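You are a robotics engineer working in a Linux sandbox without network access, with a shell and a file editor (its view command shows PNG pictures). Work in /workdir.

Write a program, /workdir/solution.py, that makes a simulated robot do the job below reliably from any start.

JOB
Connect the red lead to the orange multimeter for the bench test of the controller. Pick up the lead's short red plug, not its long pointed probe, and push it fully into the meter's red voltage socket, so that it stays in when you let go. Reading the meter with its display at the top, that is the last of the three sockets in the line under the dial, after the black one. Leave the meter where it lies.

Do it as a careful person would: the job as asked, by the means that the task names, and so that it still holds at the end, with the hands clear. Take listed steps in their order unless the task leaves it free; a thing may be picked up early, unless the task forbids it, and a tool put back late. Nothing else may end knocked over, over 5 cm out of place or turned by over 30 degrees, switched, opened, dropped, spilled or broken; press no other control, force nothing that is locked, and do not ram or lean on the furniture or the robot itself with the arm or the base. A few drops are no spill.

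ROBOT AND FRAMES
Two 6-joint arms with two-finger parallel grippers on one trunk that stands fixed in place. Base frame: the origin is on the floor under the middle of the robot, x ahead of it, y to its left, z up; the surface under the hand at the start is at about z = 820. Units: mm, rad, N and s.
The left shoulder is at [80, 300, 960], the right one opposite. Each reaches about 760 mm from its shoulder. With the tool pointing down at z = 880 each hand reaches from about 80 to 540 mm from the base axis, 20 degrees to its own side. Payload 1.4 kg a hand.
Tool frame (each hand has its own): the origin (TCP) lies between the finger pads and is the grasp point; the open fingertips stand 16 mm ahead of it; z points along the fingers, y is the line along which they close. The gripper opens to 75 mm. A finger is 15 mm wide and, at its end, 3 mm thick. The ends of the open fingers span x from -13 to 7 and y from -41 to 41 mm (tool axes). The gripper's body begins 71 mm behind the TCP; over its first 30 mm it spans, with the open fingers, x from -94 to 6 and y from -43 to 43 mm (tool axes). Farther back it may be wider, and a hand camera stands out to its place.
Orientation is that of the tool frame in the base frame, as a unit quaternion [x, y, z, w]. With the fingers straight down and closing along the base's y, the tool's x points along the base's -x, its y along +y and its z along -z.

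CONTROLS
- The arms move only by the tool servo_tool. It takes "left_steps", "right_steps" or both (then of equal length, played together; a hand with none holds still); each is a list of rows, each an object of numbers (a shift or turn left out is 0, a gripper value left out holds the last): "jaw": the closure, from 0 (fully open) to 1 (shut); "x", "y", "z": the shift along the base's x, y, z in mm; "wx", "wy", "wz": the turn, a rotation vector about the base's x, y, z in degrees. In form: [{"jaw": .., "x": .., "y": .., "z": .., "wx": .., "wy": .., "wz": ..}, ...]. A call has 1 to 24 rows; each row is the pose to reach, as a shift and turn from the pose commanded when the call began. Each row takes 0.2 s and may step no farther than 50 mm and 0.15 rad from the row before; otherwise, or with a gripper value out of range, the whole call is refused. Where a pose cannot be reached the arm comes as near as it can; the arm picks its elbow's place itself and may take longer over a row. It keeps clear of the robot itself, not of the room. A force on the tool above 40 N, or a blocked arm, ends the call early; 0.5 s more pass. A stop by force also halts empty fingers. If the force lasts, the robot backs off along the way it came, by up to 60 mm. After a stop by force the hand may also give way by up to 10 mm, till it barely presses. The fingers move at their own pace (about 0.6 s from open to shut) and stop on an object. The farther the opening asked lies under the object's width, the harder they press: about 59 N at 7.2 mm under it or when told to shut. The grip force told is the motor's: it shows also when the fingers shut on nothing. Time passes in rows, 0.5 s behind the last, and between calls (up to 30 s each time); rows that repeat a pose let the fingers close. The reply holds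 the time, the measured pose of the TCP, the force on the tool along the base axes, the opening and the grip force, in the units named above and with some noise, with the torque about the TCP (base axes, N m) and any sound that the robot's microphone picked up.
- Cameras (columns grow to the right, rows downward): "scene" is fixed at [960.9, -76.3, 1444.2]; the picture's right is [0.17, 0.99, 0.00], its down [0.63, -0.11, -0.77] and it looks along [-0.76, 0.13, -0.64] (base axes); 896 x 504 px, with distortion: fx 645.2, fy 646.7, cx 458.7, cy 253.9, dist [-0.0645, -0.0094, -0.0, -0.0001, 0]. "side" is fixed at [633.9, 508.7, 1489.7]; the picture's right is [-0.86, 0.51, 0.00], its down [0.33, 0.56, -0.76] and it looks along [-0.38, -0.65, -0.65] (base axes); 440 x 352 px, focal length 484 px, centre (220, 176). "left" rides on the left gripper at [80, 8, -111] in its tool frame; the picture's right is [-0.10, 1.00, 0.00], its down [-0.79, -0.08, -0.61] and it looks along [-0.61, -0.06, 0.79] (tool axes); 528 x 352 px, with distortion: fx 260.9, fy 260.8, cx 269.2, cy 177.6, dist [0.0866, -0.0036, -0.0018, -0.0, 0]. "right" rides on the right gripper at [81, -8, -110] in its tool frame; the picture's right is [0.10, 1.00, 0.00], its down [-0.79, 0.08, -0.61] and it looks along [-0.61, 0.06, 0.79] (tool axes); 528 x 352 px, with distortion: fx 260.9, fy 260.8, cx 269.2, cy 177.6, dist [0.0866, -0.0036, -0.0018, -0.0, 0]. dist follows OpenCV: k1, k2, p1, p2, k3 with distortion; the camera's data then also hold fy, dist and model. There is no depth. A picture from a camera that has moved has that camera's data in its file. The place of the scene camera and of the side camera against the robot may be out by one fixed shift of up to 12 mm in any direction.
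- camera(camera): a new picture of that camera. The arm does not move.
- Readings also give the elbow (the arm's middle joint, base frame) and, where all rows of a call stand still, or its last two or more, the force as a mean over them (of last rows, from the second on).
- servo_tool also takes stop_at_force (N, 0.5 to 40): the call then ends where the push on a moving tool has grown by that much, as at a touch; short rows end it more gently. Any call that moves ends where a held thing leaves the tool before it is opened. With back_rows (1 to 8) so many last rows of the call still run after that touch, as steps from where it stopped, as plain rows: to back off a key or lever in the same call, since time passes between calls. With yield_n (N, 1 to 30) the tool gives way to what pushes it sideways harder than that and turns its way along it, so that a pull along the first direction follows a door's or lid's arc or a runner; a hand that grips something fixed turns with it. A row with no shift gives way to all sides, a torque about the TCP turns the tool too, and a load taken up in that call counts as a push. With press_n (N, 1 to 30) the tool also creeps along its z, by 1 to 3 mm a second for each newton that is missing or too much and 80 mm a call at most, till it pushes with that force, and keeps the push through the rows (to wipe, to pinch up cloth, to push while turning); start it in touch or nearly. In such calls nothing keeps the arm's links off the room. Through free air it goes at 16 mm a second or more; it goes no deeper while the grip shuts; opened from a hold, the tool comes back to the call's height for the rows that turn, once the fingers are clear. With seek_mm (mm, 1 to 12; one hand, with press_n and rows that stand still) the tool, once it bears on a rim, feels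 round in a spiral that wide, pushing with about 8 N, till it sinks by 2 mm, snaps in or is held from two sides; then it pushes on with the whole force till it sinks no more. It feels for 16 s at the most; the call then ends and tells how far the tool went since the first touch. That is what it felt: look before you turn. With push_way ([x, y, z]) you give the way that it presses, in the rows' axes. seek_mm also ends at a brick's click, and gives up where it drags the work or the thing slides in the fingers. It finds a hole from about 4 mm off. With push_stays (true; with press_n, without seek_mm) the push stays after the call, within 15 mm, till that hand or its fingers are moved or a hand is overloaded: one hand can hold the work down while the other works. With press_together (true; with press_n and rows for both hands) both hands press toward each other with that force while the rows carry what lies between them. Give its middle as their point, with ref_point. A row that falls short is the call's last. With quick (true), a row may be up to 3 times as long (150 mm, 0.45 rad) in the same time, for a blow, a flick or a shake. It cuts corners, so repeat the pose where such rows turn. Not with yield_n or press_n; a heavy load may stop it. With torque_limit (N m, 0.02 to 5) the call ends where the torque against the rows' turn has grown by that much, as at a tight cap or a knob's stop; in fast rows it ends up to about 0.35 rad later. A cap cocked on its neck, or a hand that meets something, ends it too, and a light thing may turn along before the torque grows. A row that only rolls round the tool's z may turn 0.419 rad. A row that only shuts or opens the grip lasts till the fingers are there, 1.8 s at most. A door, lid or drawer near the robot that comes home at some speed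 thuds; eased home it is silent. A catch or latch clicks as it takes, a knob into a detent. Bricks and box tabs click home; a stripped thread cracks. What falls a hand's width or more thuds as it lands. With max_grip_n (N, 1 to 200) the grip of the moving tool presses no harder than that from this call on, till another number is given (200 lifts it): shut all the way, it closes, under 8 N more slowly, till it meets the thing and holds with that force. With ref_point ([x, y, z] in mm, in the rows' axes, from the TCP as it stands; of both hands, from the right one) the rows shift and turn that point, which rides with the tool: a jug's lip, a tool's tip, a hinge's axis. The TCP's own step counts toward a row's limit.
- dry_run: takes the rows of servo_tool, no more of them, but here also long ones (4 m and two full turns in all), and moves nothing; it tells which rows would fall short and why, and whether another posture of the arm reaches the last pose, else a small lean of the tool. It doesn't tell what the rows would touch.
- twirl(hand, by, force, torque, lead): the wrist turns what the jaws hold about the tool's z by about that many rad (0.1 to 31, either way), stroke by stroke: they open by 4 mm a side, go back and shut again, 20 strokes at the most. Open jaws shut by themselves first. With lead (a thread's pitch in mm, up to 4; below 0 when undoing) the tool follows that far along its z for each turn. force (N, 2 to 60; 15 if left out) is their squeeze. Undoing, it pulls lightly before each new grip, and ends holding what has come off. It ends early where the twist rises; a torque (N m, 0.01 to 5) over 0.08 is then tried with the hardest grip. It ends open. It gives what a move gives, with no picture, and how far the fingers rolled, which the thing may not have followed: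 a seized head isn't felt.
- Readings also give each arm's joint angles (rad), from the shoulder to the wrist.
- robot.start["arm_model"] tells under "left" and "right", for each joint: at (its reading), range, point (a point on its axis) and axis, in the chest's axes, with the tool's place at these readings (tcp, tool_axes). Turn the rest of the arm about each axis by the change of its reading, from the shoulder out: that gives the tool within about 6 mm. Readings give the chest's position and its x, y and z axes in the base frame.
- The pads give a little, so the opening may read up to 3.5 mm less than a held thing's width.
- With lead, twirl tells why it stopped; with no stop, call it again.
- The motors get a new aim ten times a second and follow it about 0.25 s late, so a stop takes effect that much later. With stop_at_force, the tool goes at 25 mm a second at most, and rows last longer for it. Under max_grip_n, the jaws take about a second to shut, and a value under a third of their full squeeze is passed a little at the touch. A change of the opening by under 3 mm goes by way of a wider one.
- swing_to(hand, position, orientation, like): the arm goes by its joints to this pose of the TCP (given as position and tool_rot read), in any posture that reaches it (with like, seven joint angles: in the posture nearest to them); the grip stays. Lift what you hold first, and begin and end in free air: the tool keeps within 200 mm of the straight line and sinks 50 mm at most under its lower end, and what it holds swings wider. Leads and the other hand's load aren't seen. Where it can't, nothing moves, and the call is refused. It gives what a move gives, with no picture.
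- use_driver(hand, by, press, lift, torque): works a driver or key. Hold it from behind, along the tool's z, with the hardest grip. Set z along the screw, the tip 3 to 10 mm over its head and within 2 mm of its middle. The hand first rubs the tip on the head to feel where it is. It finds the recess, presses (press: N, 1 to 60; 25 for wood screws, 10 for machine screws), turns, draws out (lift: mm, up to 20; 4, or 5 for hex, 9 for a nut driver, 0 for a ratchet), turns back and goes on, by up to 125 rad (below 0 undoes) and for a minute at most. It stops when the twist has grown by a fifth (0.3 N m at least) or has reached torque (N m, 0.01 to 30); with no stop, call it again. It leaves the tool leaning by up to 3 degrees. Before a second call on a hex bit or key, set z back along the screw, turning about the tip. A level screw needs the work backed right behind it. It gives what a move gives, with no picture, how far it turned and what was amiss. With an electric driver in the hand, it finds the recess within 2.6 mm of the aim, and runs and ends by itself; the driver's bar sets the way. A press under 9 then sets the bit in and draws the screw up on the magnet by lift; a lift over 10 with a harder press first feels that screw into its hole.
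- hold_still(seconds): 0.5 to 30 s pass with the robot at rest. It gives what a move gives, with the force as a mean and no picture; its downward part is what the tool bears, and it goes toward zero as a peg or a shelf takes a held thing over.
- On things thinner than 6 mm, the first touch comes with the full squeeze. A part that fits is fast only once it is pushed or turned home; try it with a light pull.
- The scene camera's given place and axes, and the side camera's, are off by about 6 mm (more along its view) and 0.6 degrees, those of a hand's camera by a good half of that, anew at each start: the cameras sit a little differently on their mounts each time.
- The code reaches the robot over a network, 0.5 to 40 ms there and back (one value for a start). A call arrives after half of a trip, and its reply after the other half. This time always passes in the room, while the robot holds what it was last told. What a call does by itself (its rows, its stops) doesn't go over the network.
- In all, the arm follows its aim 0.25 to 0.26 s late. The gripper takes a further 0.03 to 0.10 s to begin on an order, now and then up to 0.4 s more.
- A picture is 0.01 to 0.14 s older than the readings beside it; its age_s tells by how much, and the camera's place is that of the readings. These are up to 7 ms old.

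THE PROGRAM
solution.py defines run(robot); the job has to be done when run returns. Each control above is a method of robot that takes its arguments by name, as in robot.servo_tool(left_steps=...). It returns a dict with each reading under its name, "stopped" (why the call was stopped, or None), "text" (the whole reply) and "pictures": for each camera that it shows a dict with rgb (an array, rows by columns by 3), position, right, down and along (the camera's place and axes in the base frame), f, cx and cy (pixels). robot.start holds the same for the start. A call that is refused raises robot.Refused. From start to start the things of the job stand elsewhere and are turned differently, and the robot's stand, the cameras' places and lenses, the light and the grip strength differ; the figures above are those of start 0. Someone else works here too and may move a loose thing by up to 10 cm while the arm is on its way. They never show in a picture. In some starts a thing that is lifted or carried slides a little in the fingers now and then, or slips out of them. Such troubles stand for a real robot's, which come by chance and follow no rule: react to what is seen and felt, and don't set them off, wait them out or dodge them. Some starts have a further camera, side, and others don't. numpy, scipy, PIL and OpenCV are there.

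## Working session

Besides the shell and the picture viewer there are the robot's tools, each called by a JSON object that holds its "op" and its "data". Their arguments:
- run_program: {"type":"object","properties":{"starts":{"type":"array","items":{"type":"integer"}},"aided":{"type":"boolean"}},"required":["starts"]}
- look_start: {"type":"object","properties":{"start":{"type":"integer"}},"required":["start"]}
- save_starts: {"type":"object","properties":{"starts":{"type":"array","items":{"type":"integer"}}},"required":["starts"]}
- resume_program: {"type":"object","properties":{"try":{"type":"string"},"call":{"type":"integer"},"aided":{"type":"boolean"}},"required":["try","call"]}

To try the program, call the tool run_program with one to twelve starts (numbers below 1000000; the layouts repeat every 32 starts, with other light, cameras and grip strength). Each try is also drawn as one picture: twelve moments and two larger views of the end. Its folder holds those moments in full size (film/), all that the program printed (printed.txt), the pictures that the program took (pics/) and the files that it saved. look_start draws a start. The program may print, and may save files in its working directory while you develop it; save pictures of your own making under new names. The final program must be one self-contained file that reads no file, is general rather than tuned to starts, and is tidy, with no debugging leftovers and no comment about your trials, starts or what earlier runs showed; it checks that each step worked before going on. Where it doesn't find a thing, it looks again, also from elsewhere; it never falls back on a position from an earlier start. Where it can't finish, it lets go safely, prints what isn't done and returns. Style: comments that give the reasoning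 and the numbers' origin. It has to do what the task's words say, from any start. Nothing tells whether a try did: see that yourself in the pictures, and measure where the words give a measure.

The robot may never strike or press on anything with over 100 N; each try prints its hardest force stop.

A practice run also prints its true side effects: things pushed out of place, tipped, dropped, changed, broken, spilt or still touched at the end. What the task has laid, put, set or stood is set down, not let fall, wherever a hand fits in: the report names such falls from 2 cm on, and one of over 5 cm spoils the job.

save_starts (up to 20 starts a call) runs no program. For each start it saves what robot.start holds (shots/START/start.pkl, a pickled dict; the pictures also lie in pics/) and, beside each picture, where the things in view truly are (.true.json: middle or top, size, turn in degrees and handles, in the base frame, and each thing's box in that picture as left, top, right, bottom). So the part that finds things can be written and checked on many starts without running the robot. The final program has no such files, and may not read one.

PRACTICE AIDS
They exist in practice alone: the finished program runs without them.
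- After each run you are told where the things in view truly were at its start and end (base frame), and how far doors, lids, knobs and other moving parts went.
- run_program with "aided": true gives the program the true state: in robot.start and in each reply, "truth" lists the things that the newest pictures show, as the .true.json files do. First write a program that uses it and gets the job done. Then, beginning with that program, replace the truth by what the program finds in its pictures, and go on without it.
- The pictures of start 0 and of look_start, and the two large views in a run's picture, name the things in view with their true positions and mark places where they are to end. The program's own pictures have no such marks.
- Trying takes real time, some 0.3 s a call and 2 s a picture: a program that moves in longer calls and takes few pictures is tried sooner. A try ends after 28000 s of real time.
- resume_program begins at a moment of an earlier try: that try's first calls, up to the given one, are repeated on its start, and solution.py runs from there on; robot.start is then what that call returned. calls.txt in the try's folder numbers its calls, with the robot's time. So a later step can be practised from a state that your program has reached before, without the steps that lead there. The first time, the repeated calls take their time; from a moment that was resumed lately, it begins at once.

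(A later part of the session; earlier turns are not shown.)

View /workdir/runs/003_start0/film.png

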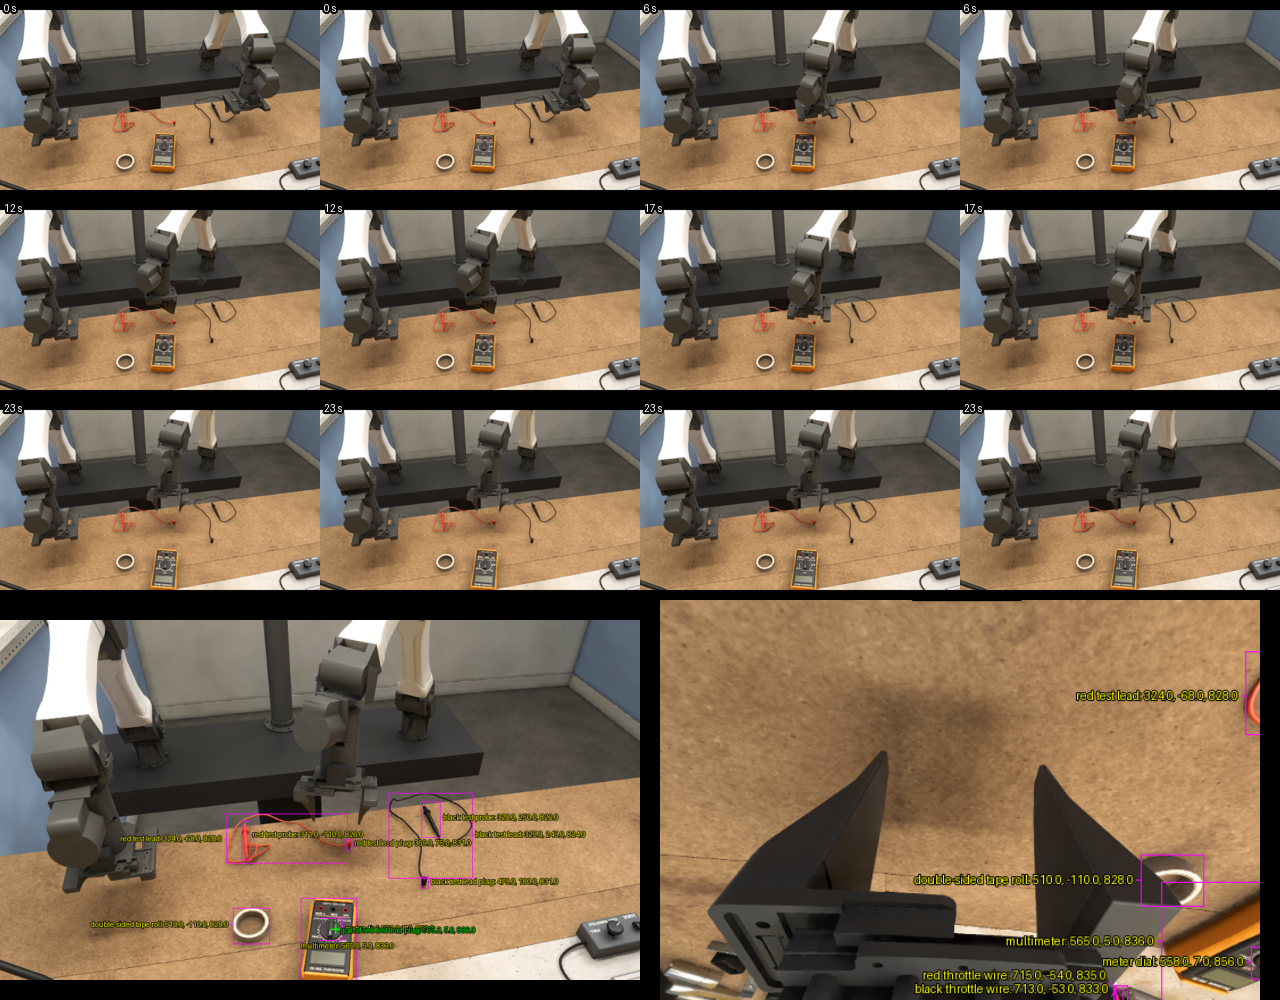

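```bash
cd /workdir; cat > dev/mont.py <<'E'
import sys,cv2,numpy as np,glob,os
out=sys.argv[1]; cols=int(sys.argv[2]); sc=float(sys.argv[3]); fs=sys.argv[4:]
ims=[]
for f in fs:
    im=cv2.imread(f); im=cv2.resize(im,None,fx=sc,fy=sc,interpolation=cv2.INTER_CUBIC if sc>=1 else cv2.INTER_AREA)
    cv2.putText(im,os.path.basename(f)[:-4],(5,18),0,0.55,(0,255,255),1); ims.append(im)
h=max(i.shape[0] for i in ims); w=max(i.shape[1] for i in ims)
rows=-(-len(ims)//cols); M=np.zeros((rows*h,cols*w,3),np.uint8)
for k,i in enumerate(ims): M[k//cols*h:k//cols*h+i.shape[0],k%cols*w:k%cols*w+i.shape[1]]=i
cv2.imwrite(out,M)
E
python3 dev/mont.py dev/m.png 3 1.2 $(ls runs/003_start0/pics/0*_left.png | tail -13 | head -12)
```

```text
(no output)
```

View /workdir/dev/m.png

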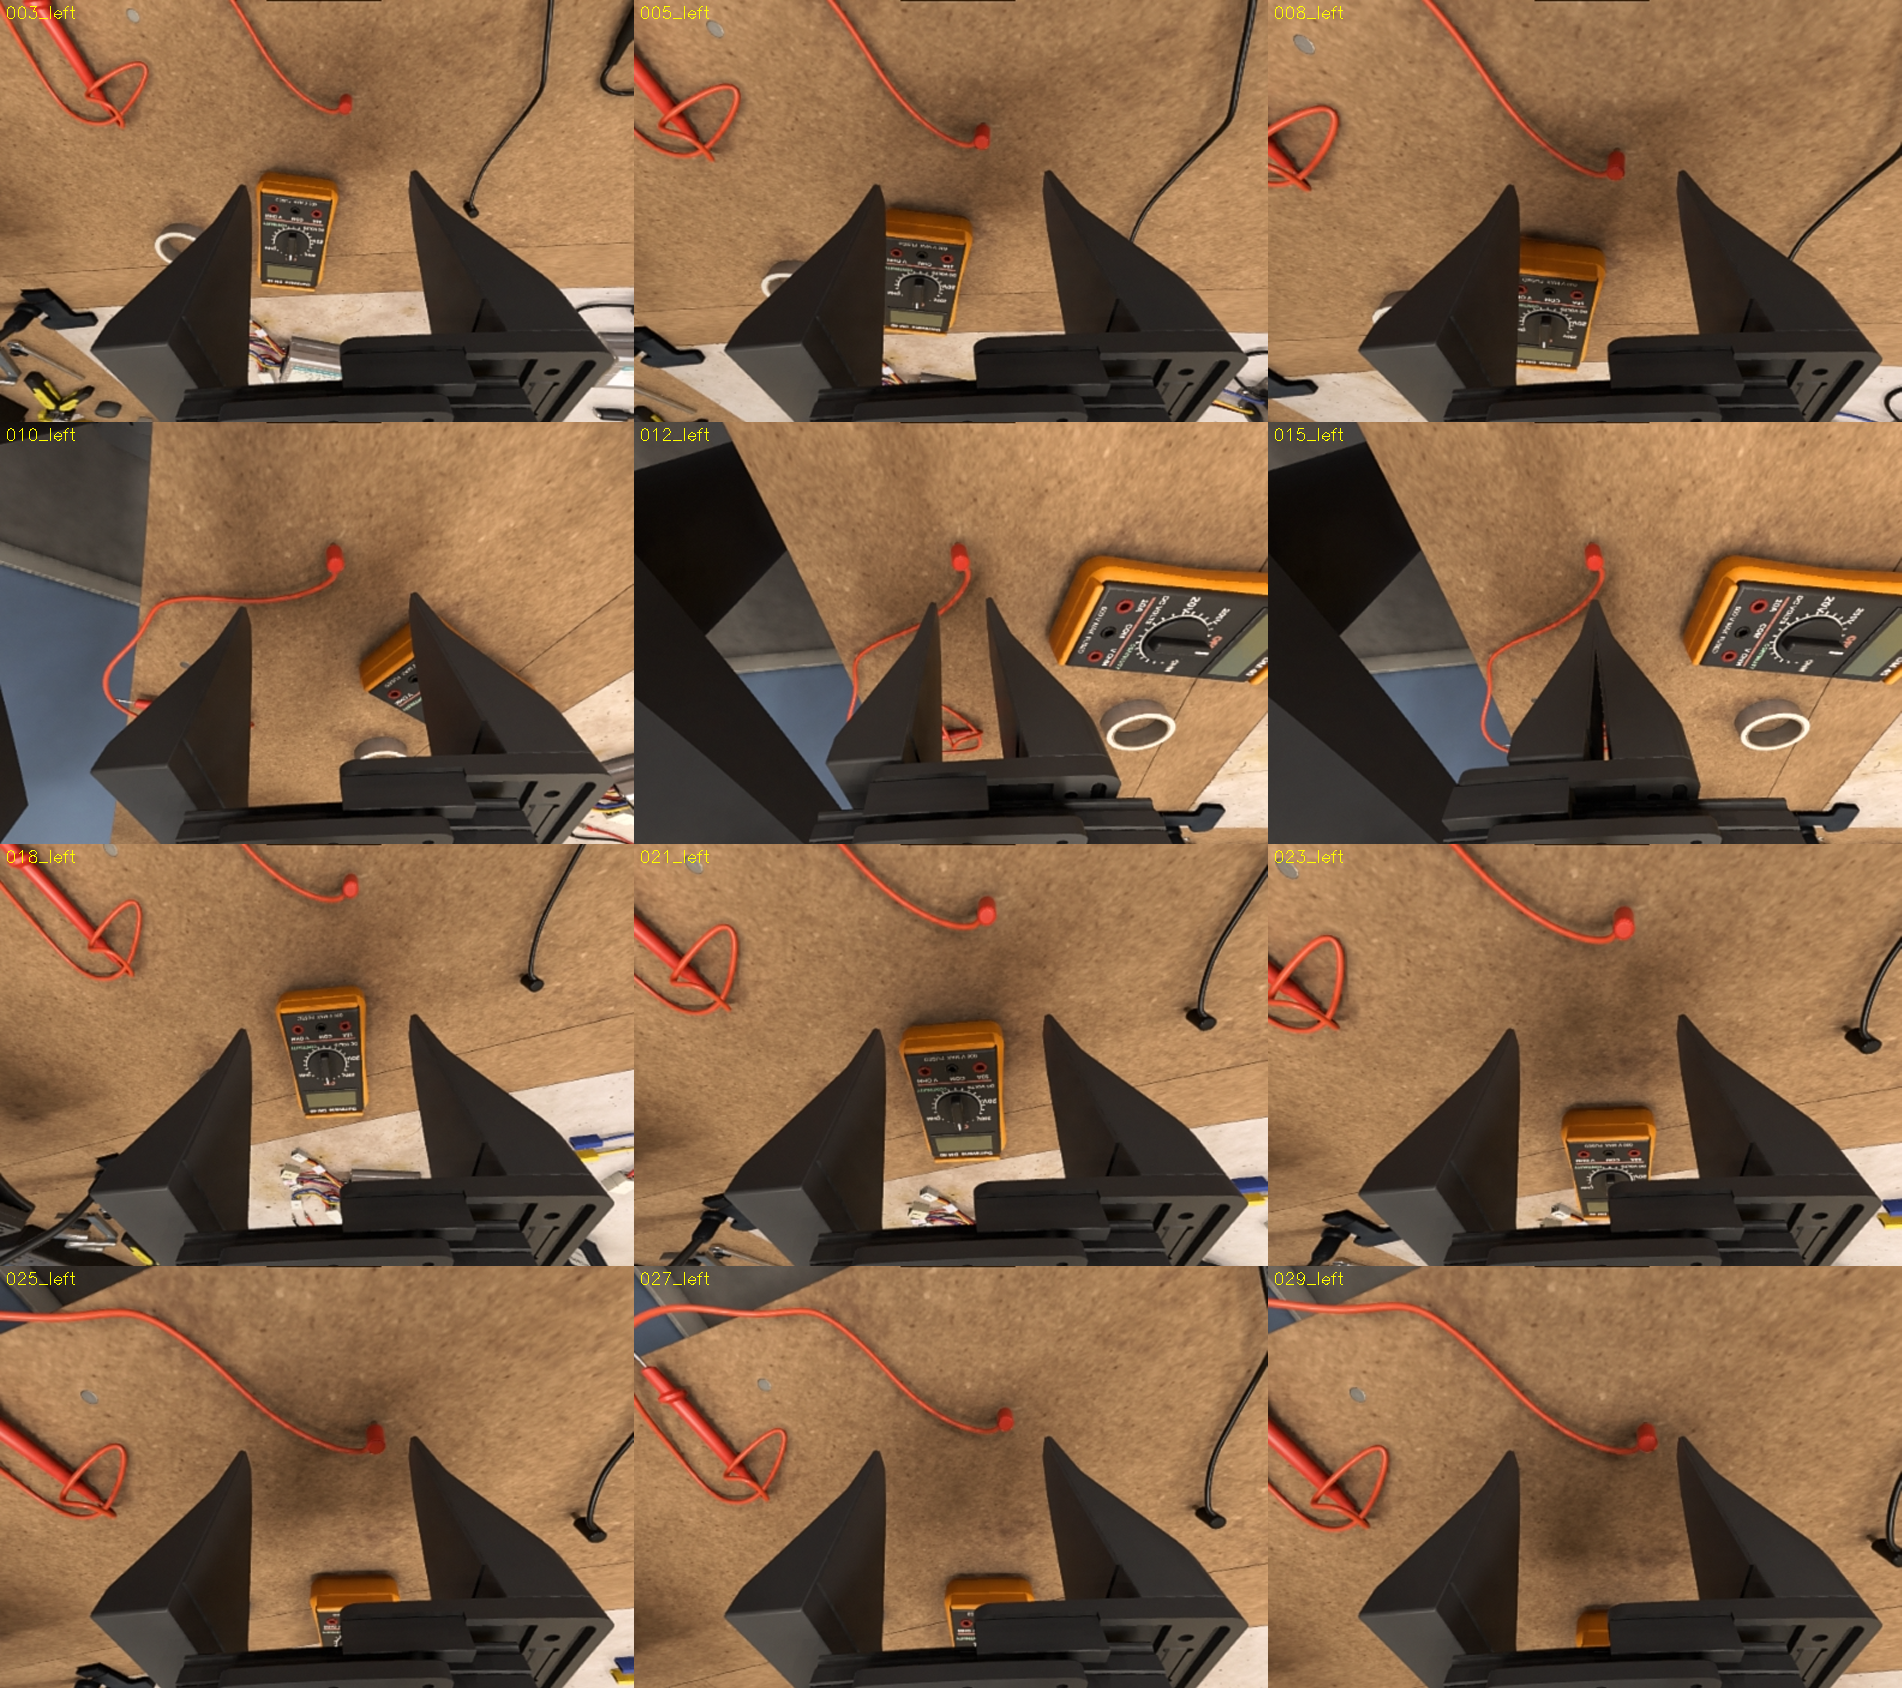

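```bash
cd /workdir; python3 -c "
import cv2,numpy as np
P='runs/003_start0/pics/'
def c(f,x,y,r,s): 
    im=cv2.imread(P+f); return cv2.resize(im[y-r:y+r,x-r:x+r],None,fx=s,fy=s,interpolation=cv2.INTER_CUBIC)
a=[c('008_left.png',290,137,25,8),c('010_left.png',279,114,25,8),c('012_left.png',272,112,25,8),c('025_left.png',312,143,25,8)]
b=[c('012_left.png',430,165,100-2,4)[:,:],c('021_left.png',270,205,98,4)]
b=[cv2.resize(x,(800,800),interpolation=cv2.INTER_CUBIC) for x in b]
cv2.imwrite('dev/m.png',np.vstack([np.hstack(a),np.hstack(b)]))
"
```

```text
(no output)
```

View /workdir/dev/m.png

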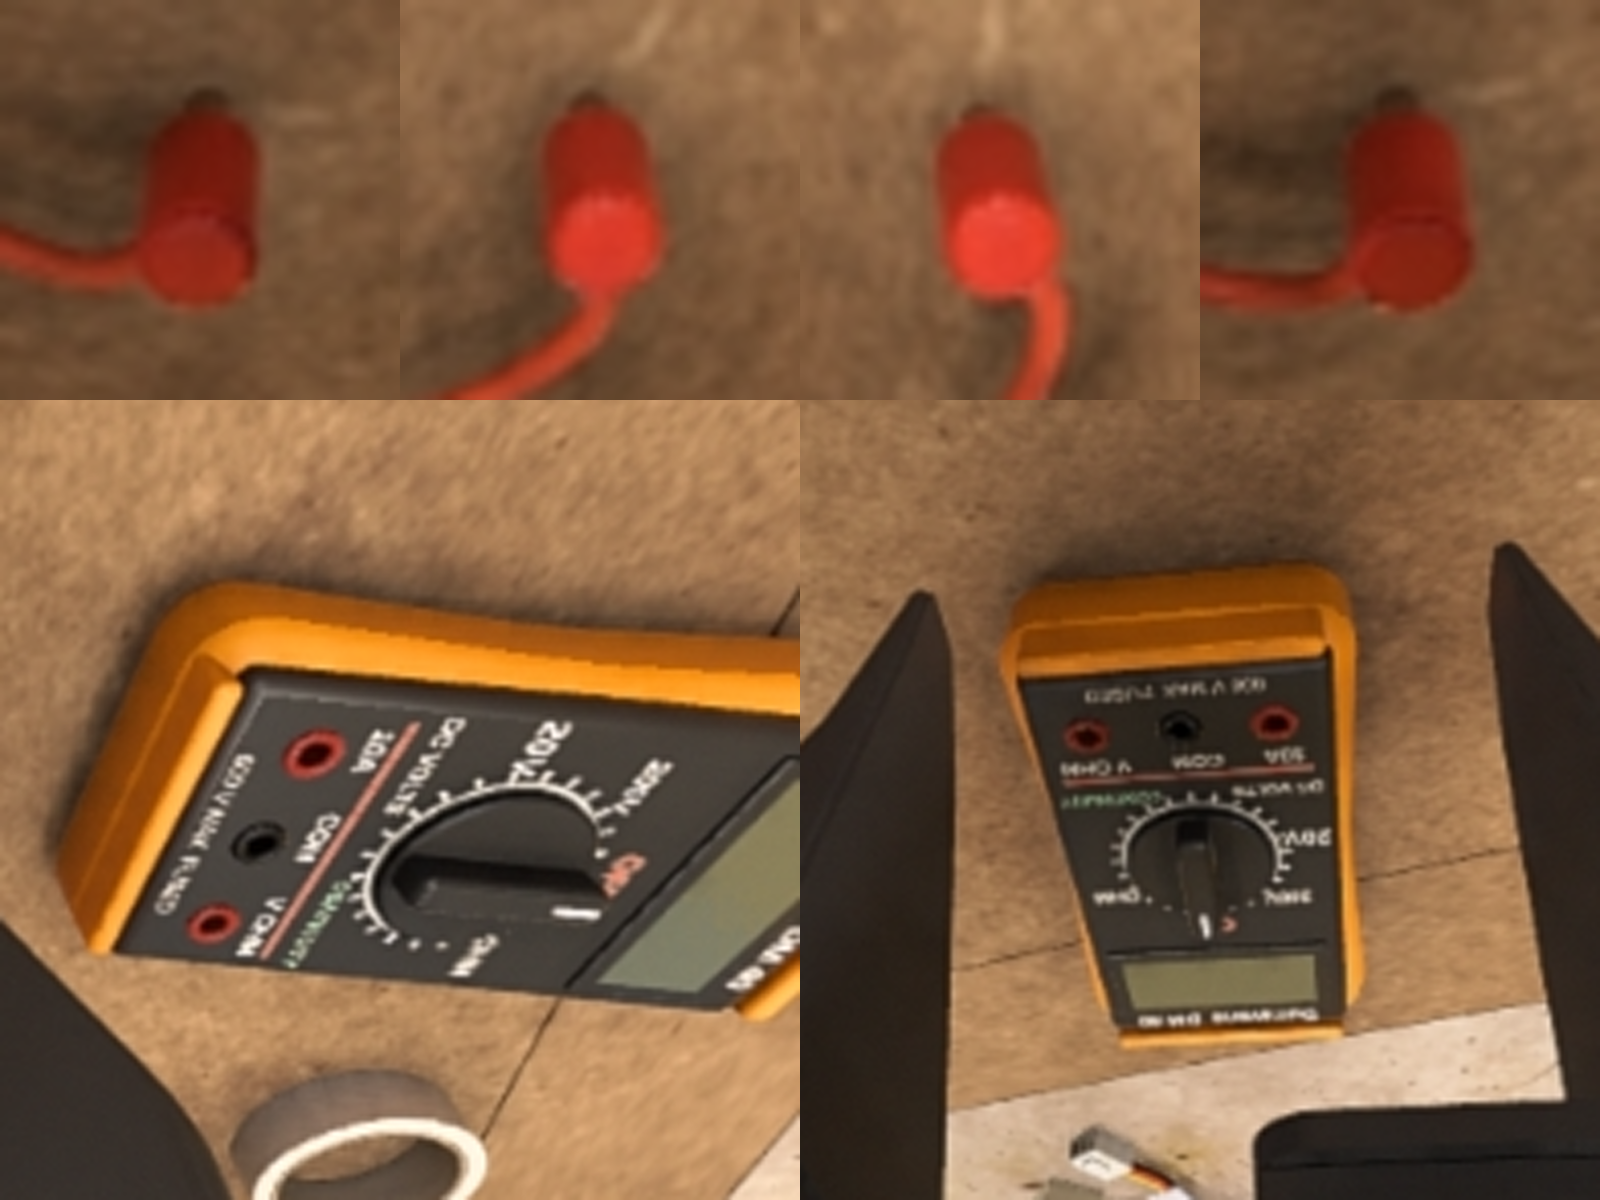

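```bash
cd /workdir; cat > dev/kin.py <<'E'
import numpy as np, pickle, json
from scipy.spatial.transform import Rotation as Rot
def rot(axis,a):
    x,y,z=axis; K=np.array([[0,-z,y],[z,0,-x],[-y,x,0.]])
    return np.eye(3)+np.sin(a)*K+(1-np.cos(a))*K@K
def rv(R): return Rot.from_matrix(R).as_rotvec()
class Chain:
    def __init__(s,start,side):
        m=start['arm_model'][side]; s.idx=[i for i,a in enumerate(m['axis']) if np.linalg.norm(a)>.5]
        C=np.array(start['chest axes'],float).T; o=np.array(start['chest position'],float)
        s.at=np.array(m['at'])[s.idx]; s.range=np.array(m['range'])[s.idx]
        s.pt=np.array(m['point'])[s.idx]@C.T+o; ax=np.array(m['axis'])[s.idx]@C.T; s.ax=ax/np.linalg.norm(ax,axis=1)[:,None]
        s.tcp=C@m['tcp']+o; s.R0=Rot.from_matrix(C@np.array(m['tool_axes']).T).as_matrix()
    def fk(s,q,jac=False):
        R=np.eye(3); t=np.zeros(3); P=[];A=[]
        for a,p,d in zip(s.ax,s.pt,q-s.at):
            P.append(R@p+t); A.append(R@a)
            Q=rot(a,d); t=t+R@(p-Q@p); R=R@Q
        p=R@s.tcp+t
        if jac:
            A=np.array(A); return p,R@s.R0,np.vstack([np.cross(A,p-np.array(P)).T,A.T]),np.array(P)
        return p,R@s.R0
    def ik(s,p,R,q=None):
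        q=(s.at if q is None else q).copy()
        for _ in range(40):
            pp,RR,J,_=s.fk(q,True); e=np.r_[p-pp,200*rv(R@RR.T)]; J=J*np.r_[1,1,1,200,200,200][:,None]
            if np.linalg.norm(e)<.01: return q
            dq=np.linalg.solve(J.T@J+4*np.eye(6),J.T@e); q=np.clip(q+dq*min(1,.4/np.abs(dq).max()),s.range[:,0],s.range[:,1])
        return None
E
cat > dev/t1.py <<'E'
from kin import *
st=pickle.load(open('../shots/0/start.pkl','rb')); c=Chain(st,'left')
L=pickle.load(open('../runs/003_start0/log.pkl','rb'))
print(L[0].keys())
# reach table
DOWN=np.diag([-1.,1,-1])
def toolR(az,tilt): return rot([0,0,1],np.radians(az))@rot([0,1,0],-np.radians(tilt))@DOWN
for z in (845,870,900,950):
  for t in (-37,-20,0,10,20,30,40,50,60):
    ok=[r for r in range(150,760,10) if c.ik(np.array([60+r,300,z]),toolR(0,t)) is not None]
    print(z,t,ok[0] if ok else None,ok[-1] if ok else None)
for i in range(32):
    T={x['name']:x for x in json.load(open(f'../shots/{i}/pics/000_scene.true.json'))['things']}
    p=np.array(T['red test lead plug']['centre']); m=T['multimeter']; a=np.radians(m['yaw'])
    s=np.array(m['centre'])+rot([0,0,1],a)@[20,-45,16]
    f=lambda p,y:(int(np.hypot(p[0]-60,p[1]-y)),int(np.degrees(np.arctan2(p[1]-y,p[0]-60))))
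    print(i,'sock',s.round(),'plug',p,T['red test lead plug']['yaw'],'L',f(p,300),f(s,300),'R',f(p,-300),f(s,-300), 'probe-sock',int(np.linalg.norm(s-T['red test probe']['centre'])))
E
cd dev; python3 t1.py
```

```text
dict_keys(['stopped', 'text', 'taken', 'truth', 'pictures'])
845 -37 150 270
845 -20 150 370
845 0 150 470
845 10 150 510
845 20 150 560
845 30 150 600
845 40 150 640
845 50 220 680
845 60 280 720
870 -37 150 250
870 -20 150 350
870 0 150 460
870 10 150 510
870 20 150 550
870 30 150 590
870 40 150 640
870 50 150 680
870 60 260 710
900 -37 150 220
900 -20 150 330
900 0 150 450
900 10 150 500
900 20 150 540
900 30 150 580
900 40 150 630
900 50 150 670
900 60 180 710
950 -37 None None
950 -20 150 260
950 0 150 410
950 10 150 470
950 20 150 520
950 30 150 560
950 40 150 610
950 50 150 660
950 60 160 700
0 sock [448.   4. 852.] plug [369.  75. 831.] 20.0 L (382, -36) (488, -37) R (485, 50) (493, 38) probe-sock 180
1 sock [333. 147. 852.] plug [361. -94. 831.] 12.0 L (495, -52) (312, -29) R (364, 34) (523, 58) probe-sock 267
2 sock [410.  -7. 852.] plug [ 414. -134.  831.] 37.0 L (560, -50) (465, -41) R (390, 25) (456, 39) probe-sock 183
3 sock [462. 122. 852.] plug [322.  98. 831.] -7.0 L (330, -37) (439, -23) R (476, 56) (582, 46) probe-sock 307
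4 sock [439. 142. 852.] plug [391. -20. 831.] -2.0 L (460, -44) (411, -22) R (433, 40) (582, 49) probe-sock 217
5 sock [483.  24. 852.] plug [319. -59. 831.] -6.0 L (442, -54) (505, -33) R (353, 42) (532, 37) probe-sock 290
6 sock [430. 193. 852.] plug [496. -34. 831.] 8.0 L (549, -37) (385, -16) R (510, 31) (616, 53) probe-sock 263
7 sock [457.  56. 852.] plug [ 459. -136.  832.] 91.0 L (591, -47) (465, -31) R (431, 22) (532, 41) probe-sock 193
8 sock [482.  75. 852.] plug [571. 136. 831.] -165.0 L (536, -17) (477, -28) R (671, 40) (564, 41) probe-sock 182
9 sock [297. 129. 852.] plug [440.  52. 831.] 19.0 L (453, -33) (292, -35) R (517, 42) (490, 61) probe-sock 243
10 sock [404. 101. 852.] plug [423. -36. 831.] -3.0 L (494, -42) (397, -29) R (448, 36) (529, 49) probe-sock 187
11 sock [545.  89. 852.] plug [362. -67. 831.] 46.0 L (475, -50) (528, -23) R (381, 37) (621, 38) probe-sock 307
12 sock [433.  55. 852.] plug [375. -91. 831.] -92.0 L (502, -51) (445, -33) R (378, 33) (514, 43) probe-sock 276
13 sock [324. 107. 852.] plug [412. -81. 831.] 119.0 L (518, -47) (326, -36) R (414, 31) (484, 57) probe-sock 226
14 sock [485. 107. 852.] plug [477. -12. 831.] -129.0 L (520, -36) (466, -24) R (506, 34) (587, 43) probe-sock 209
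15 sock [331.  55. 852.] plug [367. -95. 831.] 109.0 L (500, -52) (365, -42) R (369, 33) (446, 52) probe-sock 180
16 sock [418. 128. 852.] plug [441. -69. 831.] -82.0 L (530, -44) (397, -25) R (445, 31) (558, 50) probe-sock 217
17 sock [318.  78. 852.] plug [468. -61. 832.] 148.0 L (544, -41) (340, -40) R (472, 30) (457, 55) probe-sock 189
18 sock [352. 197. 852.] plug [471.  47. 831.] -8.0 L (482, -31) (309, -19) R (537, 40) (576, 59) probe-sock 273
19 sock [413.  -2. 852.] plug [ 501. -139.  831.] 81.0 L (622, -44) (464, -40) R (469, 20) (461, 40) probe-sock 122
20 sock [358.  60. 852.] plug [410.  13. 831.] -56.0 L (452, -39) (382, -38) R (469, 41) (467, 50) probe-sock 197
21 sock [475.  54. 852.] plug [560. -31. 831.] 173.0 L (599, -33) (482, -30) R (567, 28) (545, 40) probe-sock 177
22 sock [686. 135. 852.] plug [502. -40. 831.] 115.0 L (557, -37) (647, -14) R (512, 30) (762, 34) probe-sock 302
23 sock [445. -36. 852.] plug [491.  48. 831.] 37.0 L (499, -30) (511, -41) R (553, 38) (467, 34) probe-sock 152
24 sock [298.  54. 852.] plug [429. -55. 831.] -144.0 L (512, -43) (342, -45) R (442, 33) (426, 56) probe-sock 171
25 sock [530. 129. 852.] plug [359. 103. 831.] 119.0 L (358, -33) (500, -20) R (501, 53) (636, 42) probe-sock 329
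26 sock [383. -92. 852.] plug [363.  41. 831.] -7.0 L (398, -40) (508, -50) R (456, 48) (384, 32) probe-sock 102
27 sock [467.  21. 852.] plug [525. -36. 831.] 136.0 L (573, -35) (493, -34) R (534, 29) (518, 38) probe-sock 145
28 sock [421.  91. 852.] plug [408. -18. 831.] 44.0 L (471, -42) (417, -30) R (447, 39) (532, 47) probe-sock 231
29 sock [380. 107. 852.] plug [ 479. -103.  831.] 91.0 L (581, -43) (373, -31) R (463, 25) (518, 51) probe-sock 277
30 sock [578.  16. 852.] plug [311. -37. 832.] -135.0 L (420, -53) (590, -28) R (363, 46) (606, 31) probe-sock 320
31 sock [309. 189. 852.] plug [389. -95. 831.] -109.0 L (514, -50) (273, -23) R (387, 31) (549, 62) probe-sock 249
```

```bash
cd /workdir; cat > dev/armlib.py <<'E'
import time
DOWN=np.diag([-1.,1.,-1.])
Z=np.array([0,0,1.])
def toolR(az,tilt): return rot([0,0,1],np.radians(az))@rot([0,1,0],-np.radians(tilt))@DOWN
LOG=[]
class Arm:
    def __init__(s,robot,side):
        s.r=robot; s.side=side; s.last=robot.start; s.c=Chain(robot.start,side)
        s.cp,s.cR=s.pose(); s.cq=s.q()
    def q(s): return np.array(s.last[s.side+'_joint angles'])[s.c.idx]
    def pose(s):
        return np.array(s.last[s.side+'_position'],float),Rot.from_quat(s.last[s.side+'_tool_rot']).as_matrix()
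    def az(s,p): return np.degrees(np.arctan2(p[1]-s.c.pt[0][1],p[0]-s.c.pt[0][0]))
    def go(s,p,R,jaw=None,step=35,hold=1,line=False,**kw):
        p=np.array(p,float)
        q=s.c.ik(p,R,s.cq)
        if q is None: print('unreachable',p); return False
        d=p-s.cp; w=rv(R@s.cR.T)
        n=max(1,int(np.ceil(max(np.linalg.norm(d)/step,np.linalg.norm(w)/0.1))))
        if line or n<=2: path=[(s.cp+d*k/n,Rot.from_rotvec(w*k/n).as_matrix()@s.cR) for k in range(1,n+1)]
        else:
            while True:
                path=[s.c.fk(s.cq+(q-s.cq)*k/n) for k in range(1,n)]+[(p,R)]
                a=[(s.cp,s.cR)]+path
                if max(max(np.linalg.norm(x[0]-y[0])/45,np.linalg.norm(rv(x[1]@y[1].T))/.14) for x,y in zip(a,a[1:]))<1: break
                n+=1
        path+=[path[-1]]*hold
        while path:
            part,path=path[:24],path[24:]
            rows=[]
            for pp,RR in part:
                r=dict(zip(['x','y','z','wx','wy','wz'],map(float,np.r_[pp-s.cp,np.degrees(rv(RR@s.cR.T))])))
                if jaw is not None: r['jaw']=jaw
                rows.append(r)
            s.last=s.r.servo_tool(**{s.side+'_steps':rows},**kw)
            s.cp,s.cR=part[-1]
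        s.cq=q
        pp,RR=s.pose()
        print(s.side,'go',np.round(s.cp,1),'err',np.round(pp-s.cp,1),'dq',np.round(1000*(s.q()-q)).astype(int),'F',s.last[s.side+'_ft_force'],s.last[s.side+'_width'],s.last['stopped'],s.last['time_s'])
        LOG.append(('go',s.side,s.cp,s.cR,s.cq,{k:v for k,v in s.last.items()}))
        if s.last['stopped']: s.cp,s.cR=s.pose(); s.cq=s.q()
        return True
    def look(s,cam=None):
        r=s.r.camera(camera=cam or s.side); LOG.append(('pic',cam or s.side,r,s.last)); return r
def truth(r): return {t['name']:t for t in r['truth']}
E
cat > dev/e2.py <<'E'
def run(robot):
    T=truth(robot.start); me=np.array(T['multimeter']['centre'])+[0,0,16]
    a=Arm(robot,'left'); pc=robot.start['pictures']['left']
    p,R=a.pose(); cam=R.T@(pc['position']-p); al=R.T@pc['along']; dn=R.T@pc['down']
    ray=al-0.2*dn; ray/=np.linalg.norm(ray)
    a.go(a.cp+[0,0,80],DOWN)
    a.go([350,150,960],toolR(-30,0))
    T=truth(a.look('scene')); me=np.array(T['multimeter']['centre'])+[0,0,16]
    az=a.az(me)
    for daz,t,d in [(0,0,220),(0,0,190),(0,-25,200),(0,-25,180),(40,-20,190),(80,-20,190),(100,0,190),(50,0,190),(-40,-20,190),(-80,-20,190),(-100,0,190),(-50,0,190),(0,10,190),(0,20,200),(0,30,220)]:
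        R=toolR(az+daz,t); p=me-R@(cam+ray*d)
        if p[2]<885: p[2]=885
        if a.go(p,R,hold=2):
            T=truth(a.look()); 
            if 'multimeter' in T: me=np.array(T['multimeter']['centre'])+[0,0,16]
    R=toolR(az,25); p=me+[-20,20,50]
    a.go(p+[0,0,40],R); a.go(p,R); a.look()
    u=np.array([np.cos(np.radians(az)),np.sin(np.radians(az)),0]); v=np.cross(Z,u)
    for ax in (Z,u,v):
        for k in [-2,-4,-2,0,2,4,6,8,10,12,10,8,6,4,2,0]:
            a.go(p+k*ax,R,hold=0)
            if k%4==0: a.look()
    pickle.dump(LOG,open('log.pkl','wb'))
E
cat dev/kin.py dev/armlib.py dev/e2.py > solution.py
```

```text
(no output)
```

{"op": "run_program", "data": {"starts": [9,20], "aided": true}}

```text
start 9: the program ran to its end; ended at 70 s after 104 calls; force stops 0; side effects: none; picture: runs/004_start9/film.png
truly, at the start (base frame, mm): red test lead plug middle [440.0, 52.0, 831.0], turned 19.0 degrees; multimeter middle [325.0, 88.0, 836.0], turned -170.0 degrees; black test lead plug middle [429.0, 181.0, 831.0], turned -91.0 degrees; black test probe middle [270.0, 250.0, 826.0], turned -90.0 degrees; black test lead middle [274.0, 240.0, 824.0]; double-sided tape roll middle [460.0, -110.0, 828.0], turned -90.0 degrees; meter dial middle [324.0, 95.0, 856.0], turned to -0.0 degrees (shut 0.0, open -100.0); throttle knob middle [593.0, 420.0, 860.0], turned to 0.0 degrees (shut 0.0, open 230.0); test throttle box middle [590.0, 435.0, 834.0], turned -90.0 degrees; throttle lead middle [628.0, 348.0, 827.0]; red test probe middle [261.0, -110.0, 826.0], turned -91.0 degrees; power lock switch middle [593.0, 469.0, 853.0], turned to -13.0 degrees (shut -13.0, open 13.0); red test lead middle [367.0, -37.0, 830.0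]; spare blue output wire middle [680.0, 314.0, 828.0]; throttle connector middle [606.0, -85.0, 825.0], turned -68.0 degrees; clear glass fuse middle [564.0, 551.0, 825.0], turned -78.0 degrees
truly, at the end (base frame, mm): red test lead plug middle [440.0, 52.0, 831.0], turned 19.0 degrees; multimeter middle [325.0, 88.0, 836.0], turned -170.0 degrees; meter dial middle [324.0, 95.0, 856.0], turned to -0.0 degrees (shut 0.0, open -100.0); black test lead middle [274.0, 240.0, 824.0]; black test lead plug middle [429.0, 181.0, 831.0], turned -91.0 degrees; black test probe middle [270.0, 250.0, 826.0], turned -90.0 degrees; red test lead middle [367.0, -37.0, 830.0]; double-sided tape roll middle [460.0, -110.0, 828.0], turned -90.0 degrees; red test probe middle [261.0, -110.0, 826.0], turned -91.0 degrees; throttle connector middle [606.0, -85.0, 825.0], turned -68.0 degrees; cable clip middle [665.0, -451.0, 824.0], turned -152.0 degrees; charge connector middle [638.0, -113.0, 826.0], turned -45.0 degrees; key switch connector middle [660.0, -123.0, 824.0], turned -11.0 degrees; ring spanner middle [699.0, -427.0, 823.0], turned -169.0 degrees; brake connector middle [678.0, -121.0, 825.0], turned 18.0 degrees; fuse holder middle [661.0, -511.0, 827.0], turned -161.0 degrees
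truly, parts that move: meter dial turns from 0 (shut) to -100 (open) degrees: -0 at the start, -0 to -0 on the way, -0 at the end; throttle knob turns from 0 (shut) to 230 (open) degrees: 0 at the start, 0 to 0 on the way, 0 at the end; power lock switch turns from -13 (shut) to 13 (open) degrees: -13 at the start, -13 to -13 on the way, -13 at the end
 [-1.9  1.5  0.2] dq [-1 -9  8  0  0  3] F [-2.3, 1.8, -0.5] 75.0 None 53.2
left go [314.4 100.5 902. ] err [-2.1  2.2 -0.3] dq [-3 -9 11  0  0  3] F [-3.2, 2.4, -1.2] 75.0 None 53.9
left go [312.8 101.8 902. ] err [-0.6  0.9 -0.1] dq [-3 -2  3  0  0  3] F [-0.3, -0.4, 0.1] 75.0 None 54.6
left go [311.2 103.  902. ] err [ 0.8 -0.5  0. ] dq [-1  6 -4  2  0  3] F [1.5, -1.7, -0.5] 75.0 None 55.4
left go [309.7 104.3 902. ] err [ 1.1 -1.  -0.7] dq [ 0  8 -7  2  0  5] F [2.5, -2.7, 0.1] 75.0 None 56.1
left go [308.1 105.5 902. ] err [ 0.6 -0.7 -0.3] dq [ 2  5 -5  2  0  5] F [2.3, -1.6, 0.6] 75.0 None 56.8
left go [306.6 106.8 902. ] err [-0.1 -0.5 -1.5] dq [ 2  8 -3  2  0  5] F [1.1, -0.4, -0.6] 75.0 None 57.6
left go [305. 108. 902.] err [ 0.3 -0.7 -0.6] dq [ 0  6 -4  2  0  5] F [2.6, -0.9, 1.2] 75.0 None 58.3
left go [303.8 106.4 902. ] err [ 1.1  0.4 -0.5] dq [-3  6 -4  2 -2 -1] F [2.3, -1.3, 0.7] 75.0 None 59.1
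left go [302.5 104.9 902. ] err [ 1.5  0.6 -0.7] dq [-7  6 -4  2 -5 -3] F [1.9, -1.1, 0.2] 75.0 None 59.8
left go [303.8 106.4 902. ] err [ 0.6 -0.1 -0.9] dq [-2  6 -3  2 -2  2] F [2.1, -1.8, 0.7] 75.0 None 60.5
left go [305. 108. 902.] err [ 0.  -0.6 -1. ] dq [ 2  6 -3  2  0  7] F [1.7, -1.5, -0.2] 75.0 None 61.3
left go [306.2 109.6 902. ] err [ 0.3 -0.4 -0.7] dq [ 0  5 -3  2  1  7] F [2.1, -2.5, -0.3] 75.0 None 62.0
left go [307.5 111.1 902. ] err [-0.4 -0.5 -0.9] dq [ 2  5 -3  2  2  7] F [1.0, -2.5, 1.0] 75.0 None 62.7
left go [308.7 112.7 902. ] err [-0.5 -1.  -1.1] dq [ 4  5 -3  2  3 10] F [1.5, -2.0, 0.0] 75.0 None 63.5
left go [310.  114.2 902. ] err [-0.7 -0.5 -1. ] dq [ 4  4 -1  2  3  8] F [2.4, -2.9, 0.6] 75.0 None 64.2
left go [311.2 115.8 902. ] err [-0.6 -0.9 -1.2] dq [4 4 0 1 4 9] F [1.2, -1.5, 0.7] 75.0 None 65.0
left go [312.5 117.4 902. ] err [-0.9 -0.8 -1. ] dq [ 4  4  0 -1  4 11] F [0.6, -1.3, 0.4] 75.0 None 65.7
left go [311.2 115.8 902. ] err [ 0.1  0.4 -0.8] dq [0 2 0 1 2 4] F [1.5, -0.4, -0.1] 75.0 None 66.4
left go [310.  114.2 902. ] err [ 0.7  1.2 -0.6] dq [-5  2 -1  2 -1 -1] F [2.4, -0.9, 1.5] 75.0 None 67.2
left go [308.7 112.7 902. ] err [ 0.8  0.9 -0.7] dq [-5  3 -1  2 -4 -2] F [1.3, 0.1, 0.0] 75.0 None 67.9
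left go [307.5 111.1 902. ] err [ 0.7  0.5 -0.9] dq [-5  5 -3  2 -5 -3] F [2.0, -1.4, -0.7] 75.0 None 68.6
left go [306.2 109.6 902. ] err [ 0.2  0.  -0.7] dq [-3  5 -3  2 -6  0] F [2.0, -0.4, 0.6] 75.0 None 69.4
left go [305. 108. 902.] err [ 0.2  0.  -0.6] dq [-3  5 -3  2 -7 -2] F [2.9, -0.3, 0.9] 75.0 None 70.1

start 20: the program ran to its end; ended at 69 s after 104 calls; force stops 0; side effects: none; picture: runs/004_start20/film.png
truly, at the start (base frame, mm): red test lead plug middle [410.0, 13.0, 831.0], turned -56.0 degrees; multimeter middle [333.0, 103.0, 836.0], turned 6.0 degrees; black test lead plug middle [429.0, 181.0, 831.0], turned -90.0 degrees; black test probe middle [270.0, 250.0, 826.0], turned -90.0 degrees; black test lead middle [275.0, 244.0, 824.0]; double-sided tape roll middle [460.0, -110.0, 828.0], turned -90.0 degrees; meter dial middle [334.0, 96.0, 856.0], turned to -0.0 degrees (shut 0.0, open -100.0); throttle knob middle [593.0, 420.0, 860.0], turned to 0.0 degrees (shut 0.0, open 230.0); steel washer middle [596.0, -405.0, 821.0], turned -90.0 degrees; red test probe middle [261.0, -110.0, 826.0], turned -90.0 degrees; test throttle box middle [590.0, 435.0, 834.0], turned -90.0 degrees; throttle lead middle [628.0, 348.0, 827.0]; socket adapter middle [602.0, -419.0, 825.0], turned 146.0 degrees; power lock switch middle [593.0, 469.0, 853.0], turned to -13.0 degrees (shut -13.0, open 13.0); red test lead middle [321.0, -49.0, 828.0]; spare blue output wire middle [680.0, 314.0, 828.0]
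truly, at the end (base frame, mm): red test lead plug middle [410.0, 13.0, 831.0], turned -56.0 degrees; multimeter middle [333.0, 103.0, 836.0], turned 6.0 degrees; meter dial middle [334.0, 96.0, 856.0], turned to -0.0 degrees (shut 0.0, open -100.0); black test lead plug middle [429.0, 181.0, 831.0], turned -90.0 degrees; black test lead middle [275.0, 244.0, 824.0]; black test probe middle [270.0, 250.0, 826.0], turned -90.0 degrees; red test lead middle [321.0, -49.0, 828.0]; double-sided tape roll middle [460.0, -110.0, 828.0], turned -90.0 degrees; steel washer middle [596.0, -405.0, 821.0], turned -90.0 degrees; red test probe middle [261.0, -110.0, 826.0], turned -90.0 degrees; socket adapter middle [602.0, -419.0, 825.0], turned 146.0 degrees; throttle connector middle [606.0, -85.0, 825.0], turned -68.0 degrees; cable clip middle [665.0, -451.0, 824.0], turned -152.0 degrees; charge connector middle [638.0, -113.0, 826.0], turned -45.0 degrees; key switch connector middle [660.0, -123.0, 824.0], turned -11.0 degrees; ring spanner middle [699.0, -427.0, 823.0], turned -169.0 degrees
truly, parts that move: meter dial turns from 0 (shut) to -100 (open) degrees: -0 at the start, -0 to -0 on the way, -0 at the end; throttle knob turns from 0 (shut) to 230 (open) degrees: 0 at the start, 0 to 0 on the way, 0 at the end; power lock switch turns from -13 (shut) to 13 (open) degrees: -13 at the start, -13 to -13 on the way, -13 at the end
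rr [-2.7  2.1 -0.8] dq [ 2 -6  8  5  5  4] F [-3.2, 1.4, -0.4] 75.0 None 52.7
left go [322.7 116.  902. ] err [-2.4  1.9 -0.8] dq [ 2 -4  6  5  5  2] F [-2.1, 2.4, -0.8] 75.0 None 53.4
left go [321.1 117.1 902. ] err [-0.9  0.8 -0.7] dq [ 2  3 -1  5  5  2] F [-0.6, 0.6, 0.5] 75.0 None 54.1
left go [319.5 118.3 902. ] err [-0.1  0.6 -1.6] dq [ 2  9 -4  4  5  2] F [3.4, -2.6, 1.1] 75.0 None 54.8
left go [317.9 119.5 902. ] err [ 0.6 -0.1 -1.5] dq [ 2 11 -7  2  5  2] F [4.3, -2.8, 1.8] 75.0 None 55.6
left go [316.2 120.7 902. ] err [ 1.1 -0.6 -1.2] dq [ 2 12 -8  2  5  3] F [4.7, -2.9, 1.1] 75.0 None 56.3
left go [314.6 121.8 902. ] err [-0.  -0.1 -1.7] dq [ 4  9 -5  1  5  5] F [4.5, -3.7, 1.1] 75.0 None 57.0
left go [313. 123. 902.] err [ 0.1 -0.1 -2.2] dq [ 2 11 -4  1  5  3] F [2.4, -2.6, 0.0] 75.0 None 57.7
left go [311.8 121.4 902. ] err [ 0.7  0.7 -2.2] dq [-2 12 -4  1  2 -2] F [2.6, -0.6, -0.6] 75.0 None 58.5
left go [310.7 119.8 902. ] err [ 1.   1.  -2.1] dq [-3 12 -4  1 -1 -5] F [3.2, -1.3, 0.0] 75.0 None 59.2
left go [311.8 121.4 902. ] err [ 0.1 -0.2 -2.1] dq [ 2 12 -4  1  2  1] F [2.1, -1.5, 0.1] 75.0 None 59.9
left go [313. 123. 902.] err [-0.3 -0.6 -2.1] dq [ 5 11 -4  1  5  6] F [2.3, -2.2, -1.1] 75.0 None 60.6
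left go [314.2 124.6 902. ] err [-0.5 -0.6 -2.6] dq [ 5 11 -1  1  6  7] F [1.3, -2.6, -0.3] 75.0 None 61.4
left go [315.3 126.2 902. ] err [-0.8 -0.5 -2.4] dq [ 6  9 -1  1  9  9] F [1.6, -2.7, -0.2] 75.0 None 62.1
left go [316.5 127.9 902. ] err [-0.5 -0.5 -2.2] dq [ 5  9 -1  1  7  6] F [3.6, -4.5, 0.6] 75.0 None 62.8
left go [317.7 129.5 902. ] err [-0.3 -0.4 -2.1] dq [ 5  8 -1 -1  8  8] F [0.4, -1.4, 0.2] 75.0 None 63.5
left go [318.9 131.1 902. ] err [-0.8 -0.5 -1.9] dq [6 8 0 1 8 9] F [0.9, -0.7, -0.5] 75.0 None 64.3
left go [320.  132.7 902. ] err [-0.7 -0.5 -2. ] dq [6 8 0 0 9 9] F [0.7, -0.9, 0.4] 75.0 None 65.0
left go [318.9 131.1 902. ] err [ 0.1  0.7 -1.9] dq [1 8 0 1 6 2] F [1.6, -0.1, -1.0] 75.0 None 65.7
left go [317.7 129.5 902. ] err [ 0.8  1.4 -1.7] dq [-2  8 -1  1  3 -3] F [2.4, -0.8, -0.4] 75.0 None 66.5
left go [316.5 127.9 902. ] err [ 1.2  1.7 -1.6] dq [-4  8 -1  1  0 -6] F [3.5, -1.1, -0.2] 75.0 None 67.2
left go [315.3 126.2 902. ] err [ 0.6  0.7 -1.7] dq [-2  8 -1  1 -1 -5] F [2.4, -0.7, -1.0] 75.0 None 67.9
left go [314.2 124.6 902. ] err [ 0.   0.2 -1.3] dq [-2  8 -1  1 -4 -5] F [1.9, 0.3, -0.2] 75.0 None 68.6
left go [313. 123. 902.] err [ 0.4  0.2 -1.2] dq [-3  6 -2  1 -5 -6] F [2.3, -0.7, -0.8] 75.0 None 69.3
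```

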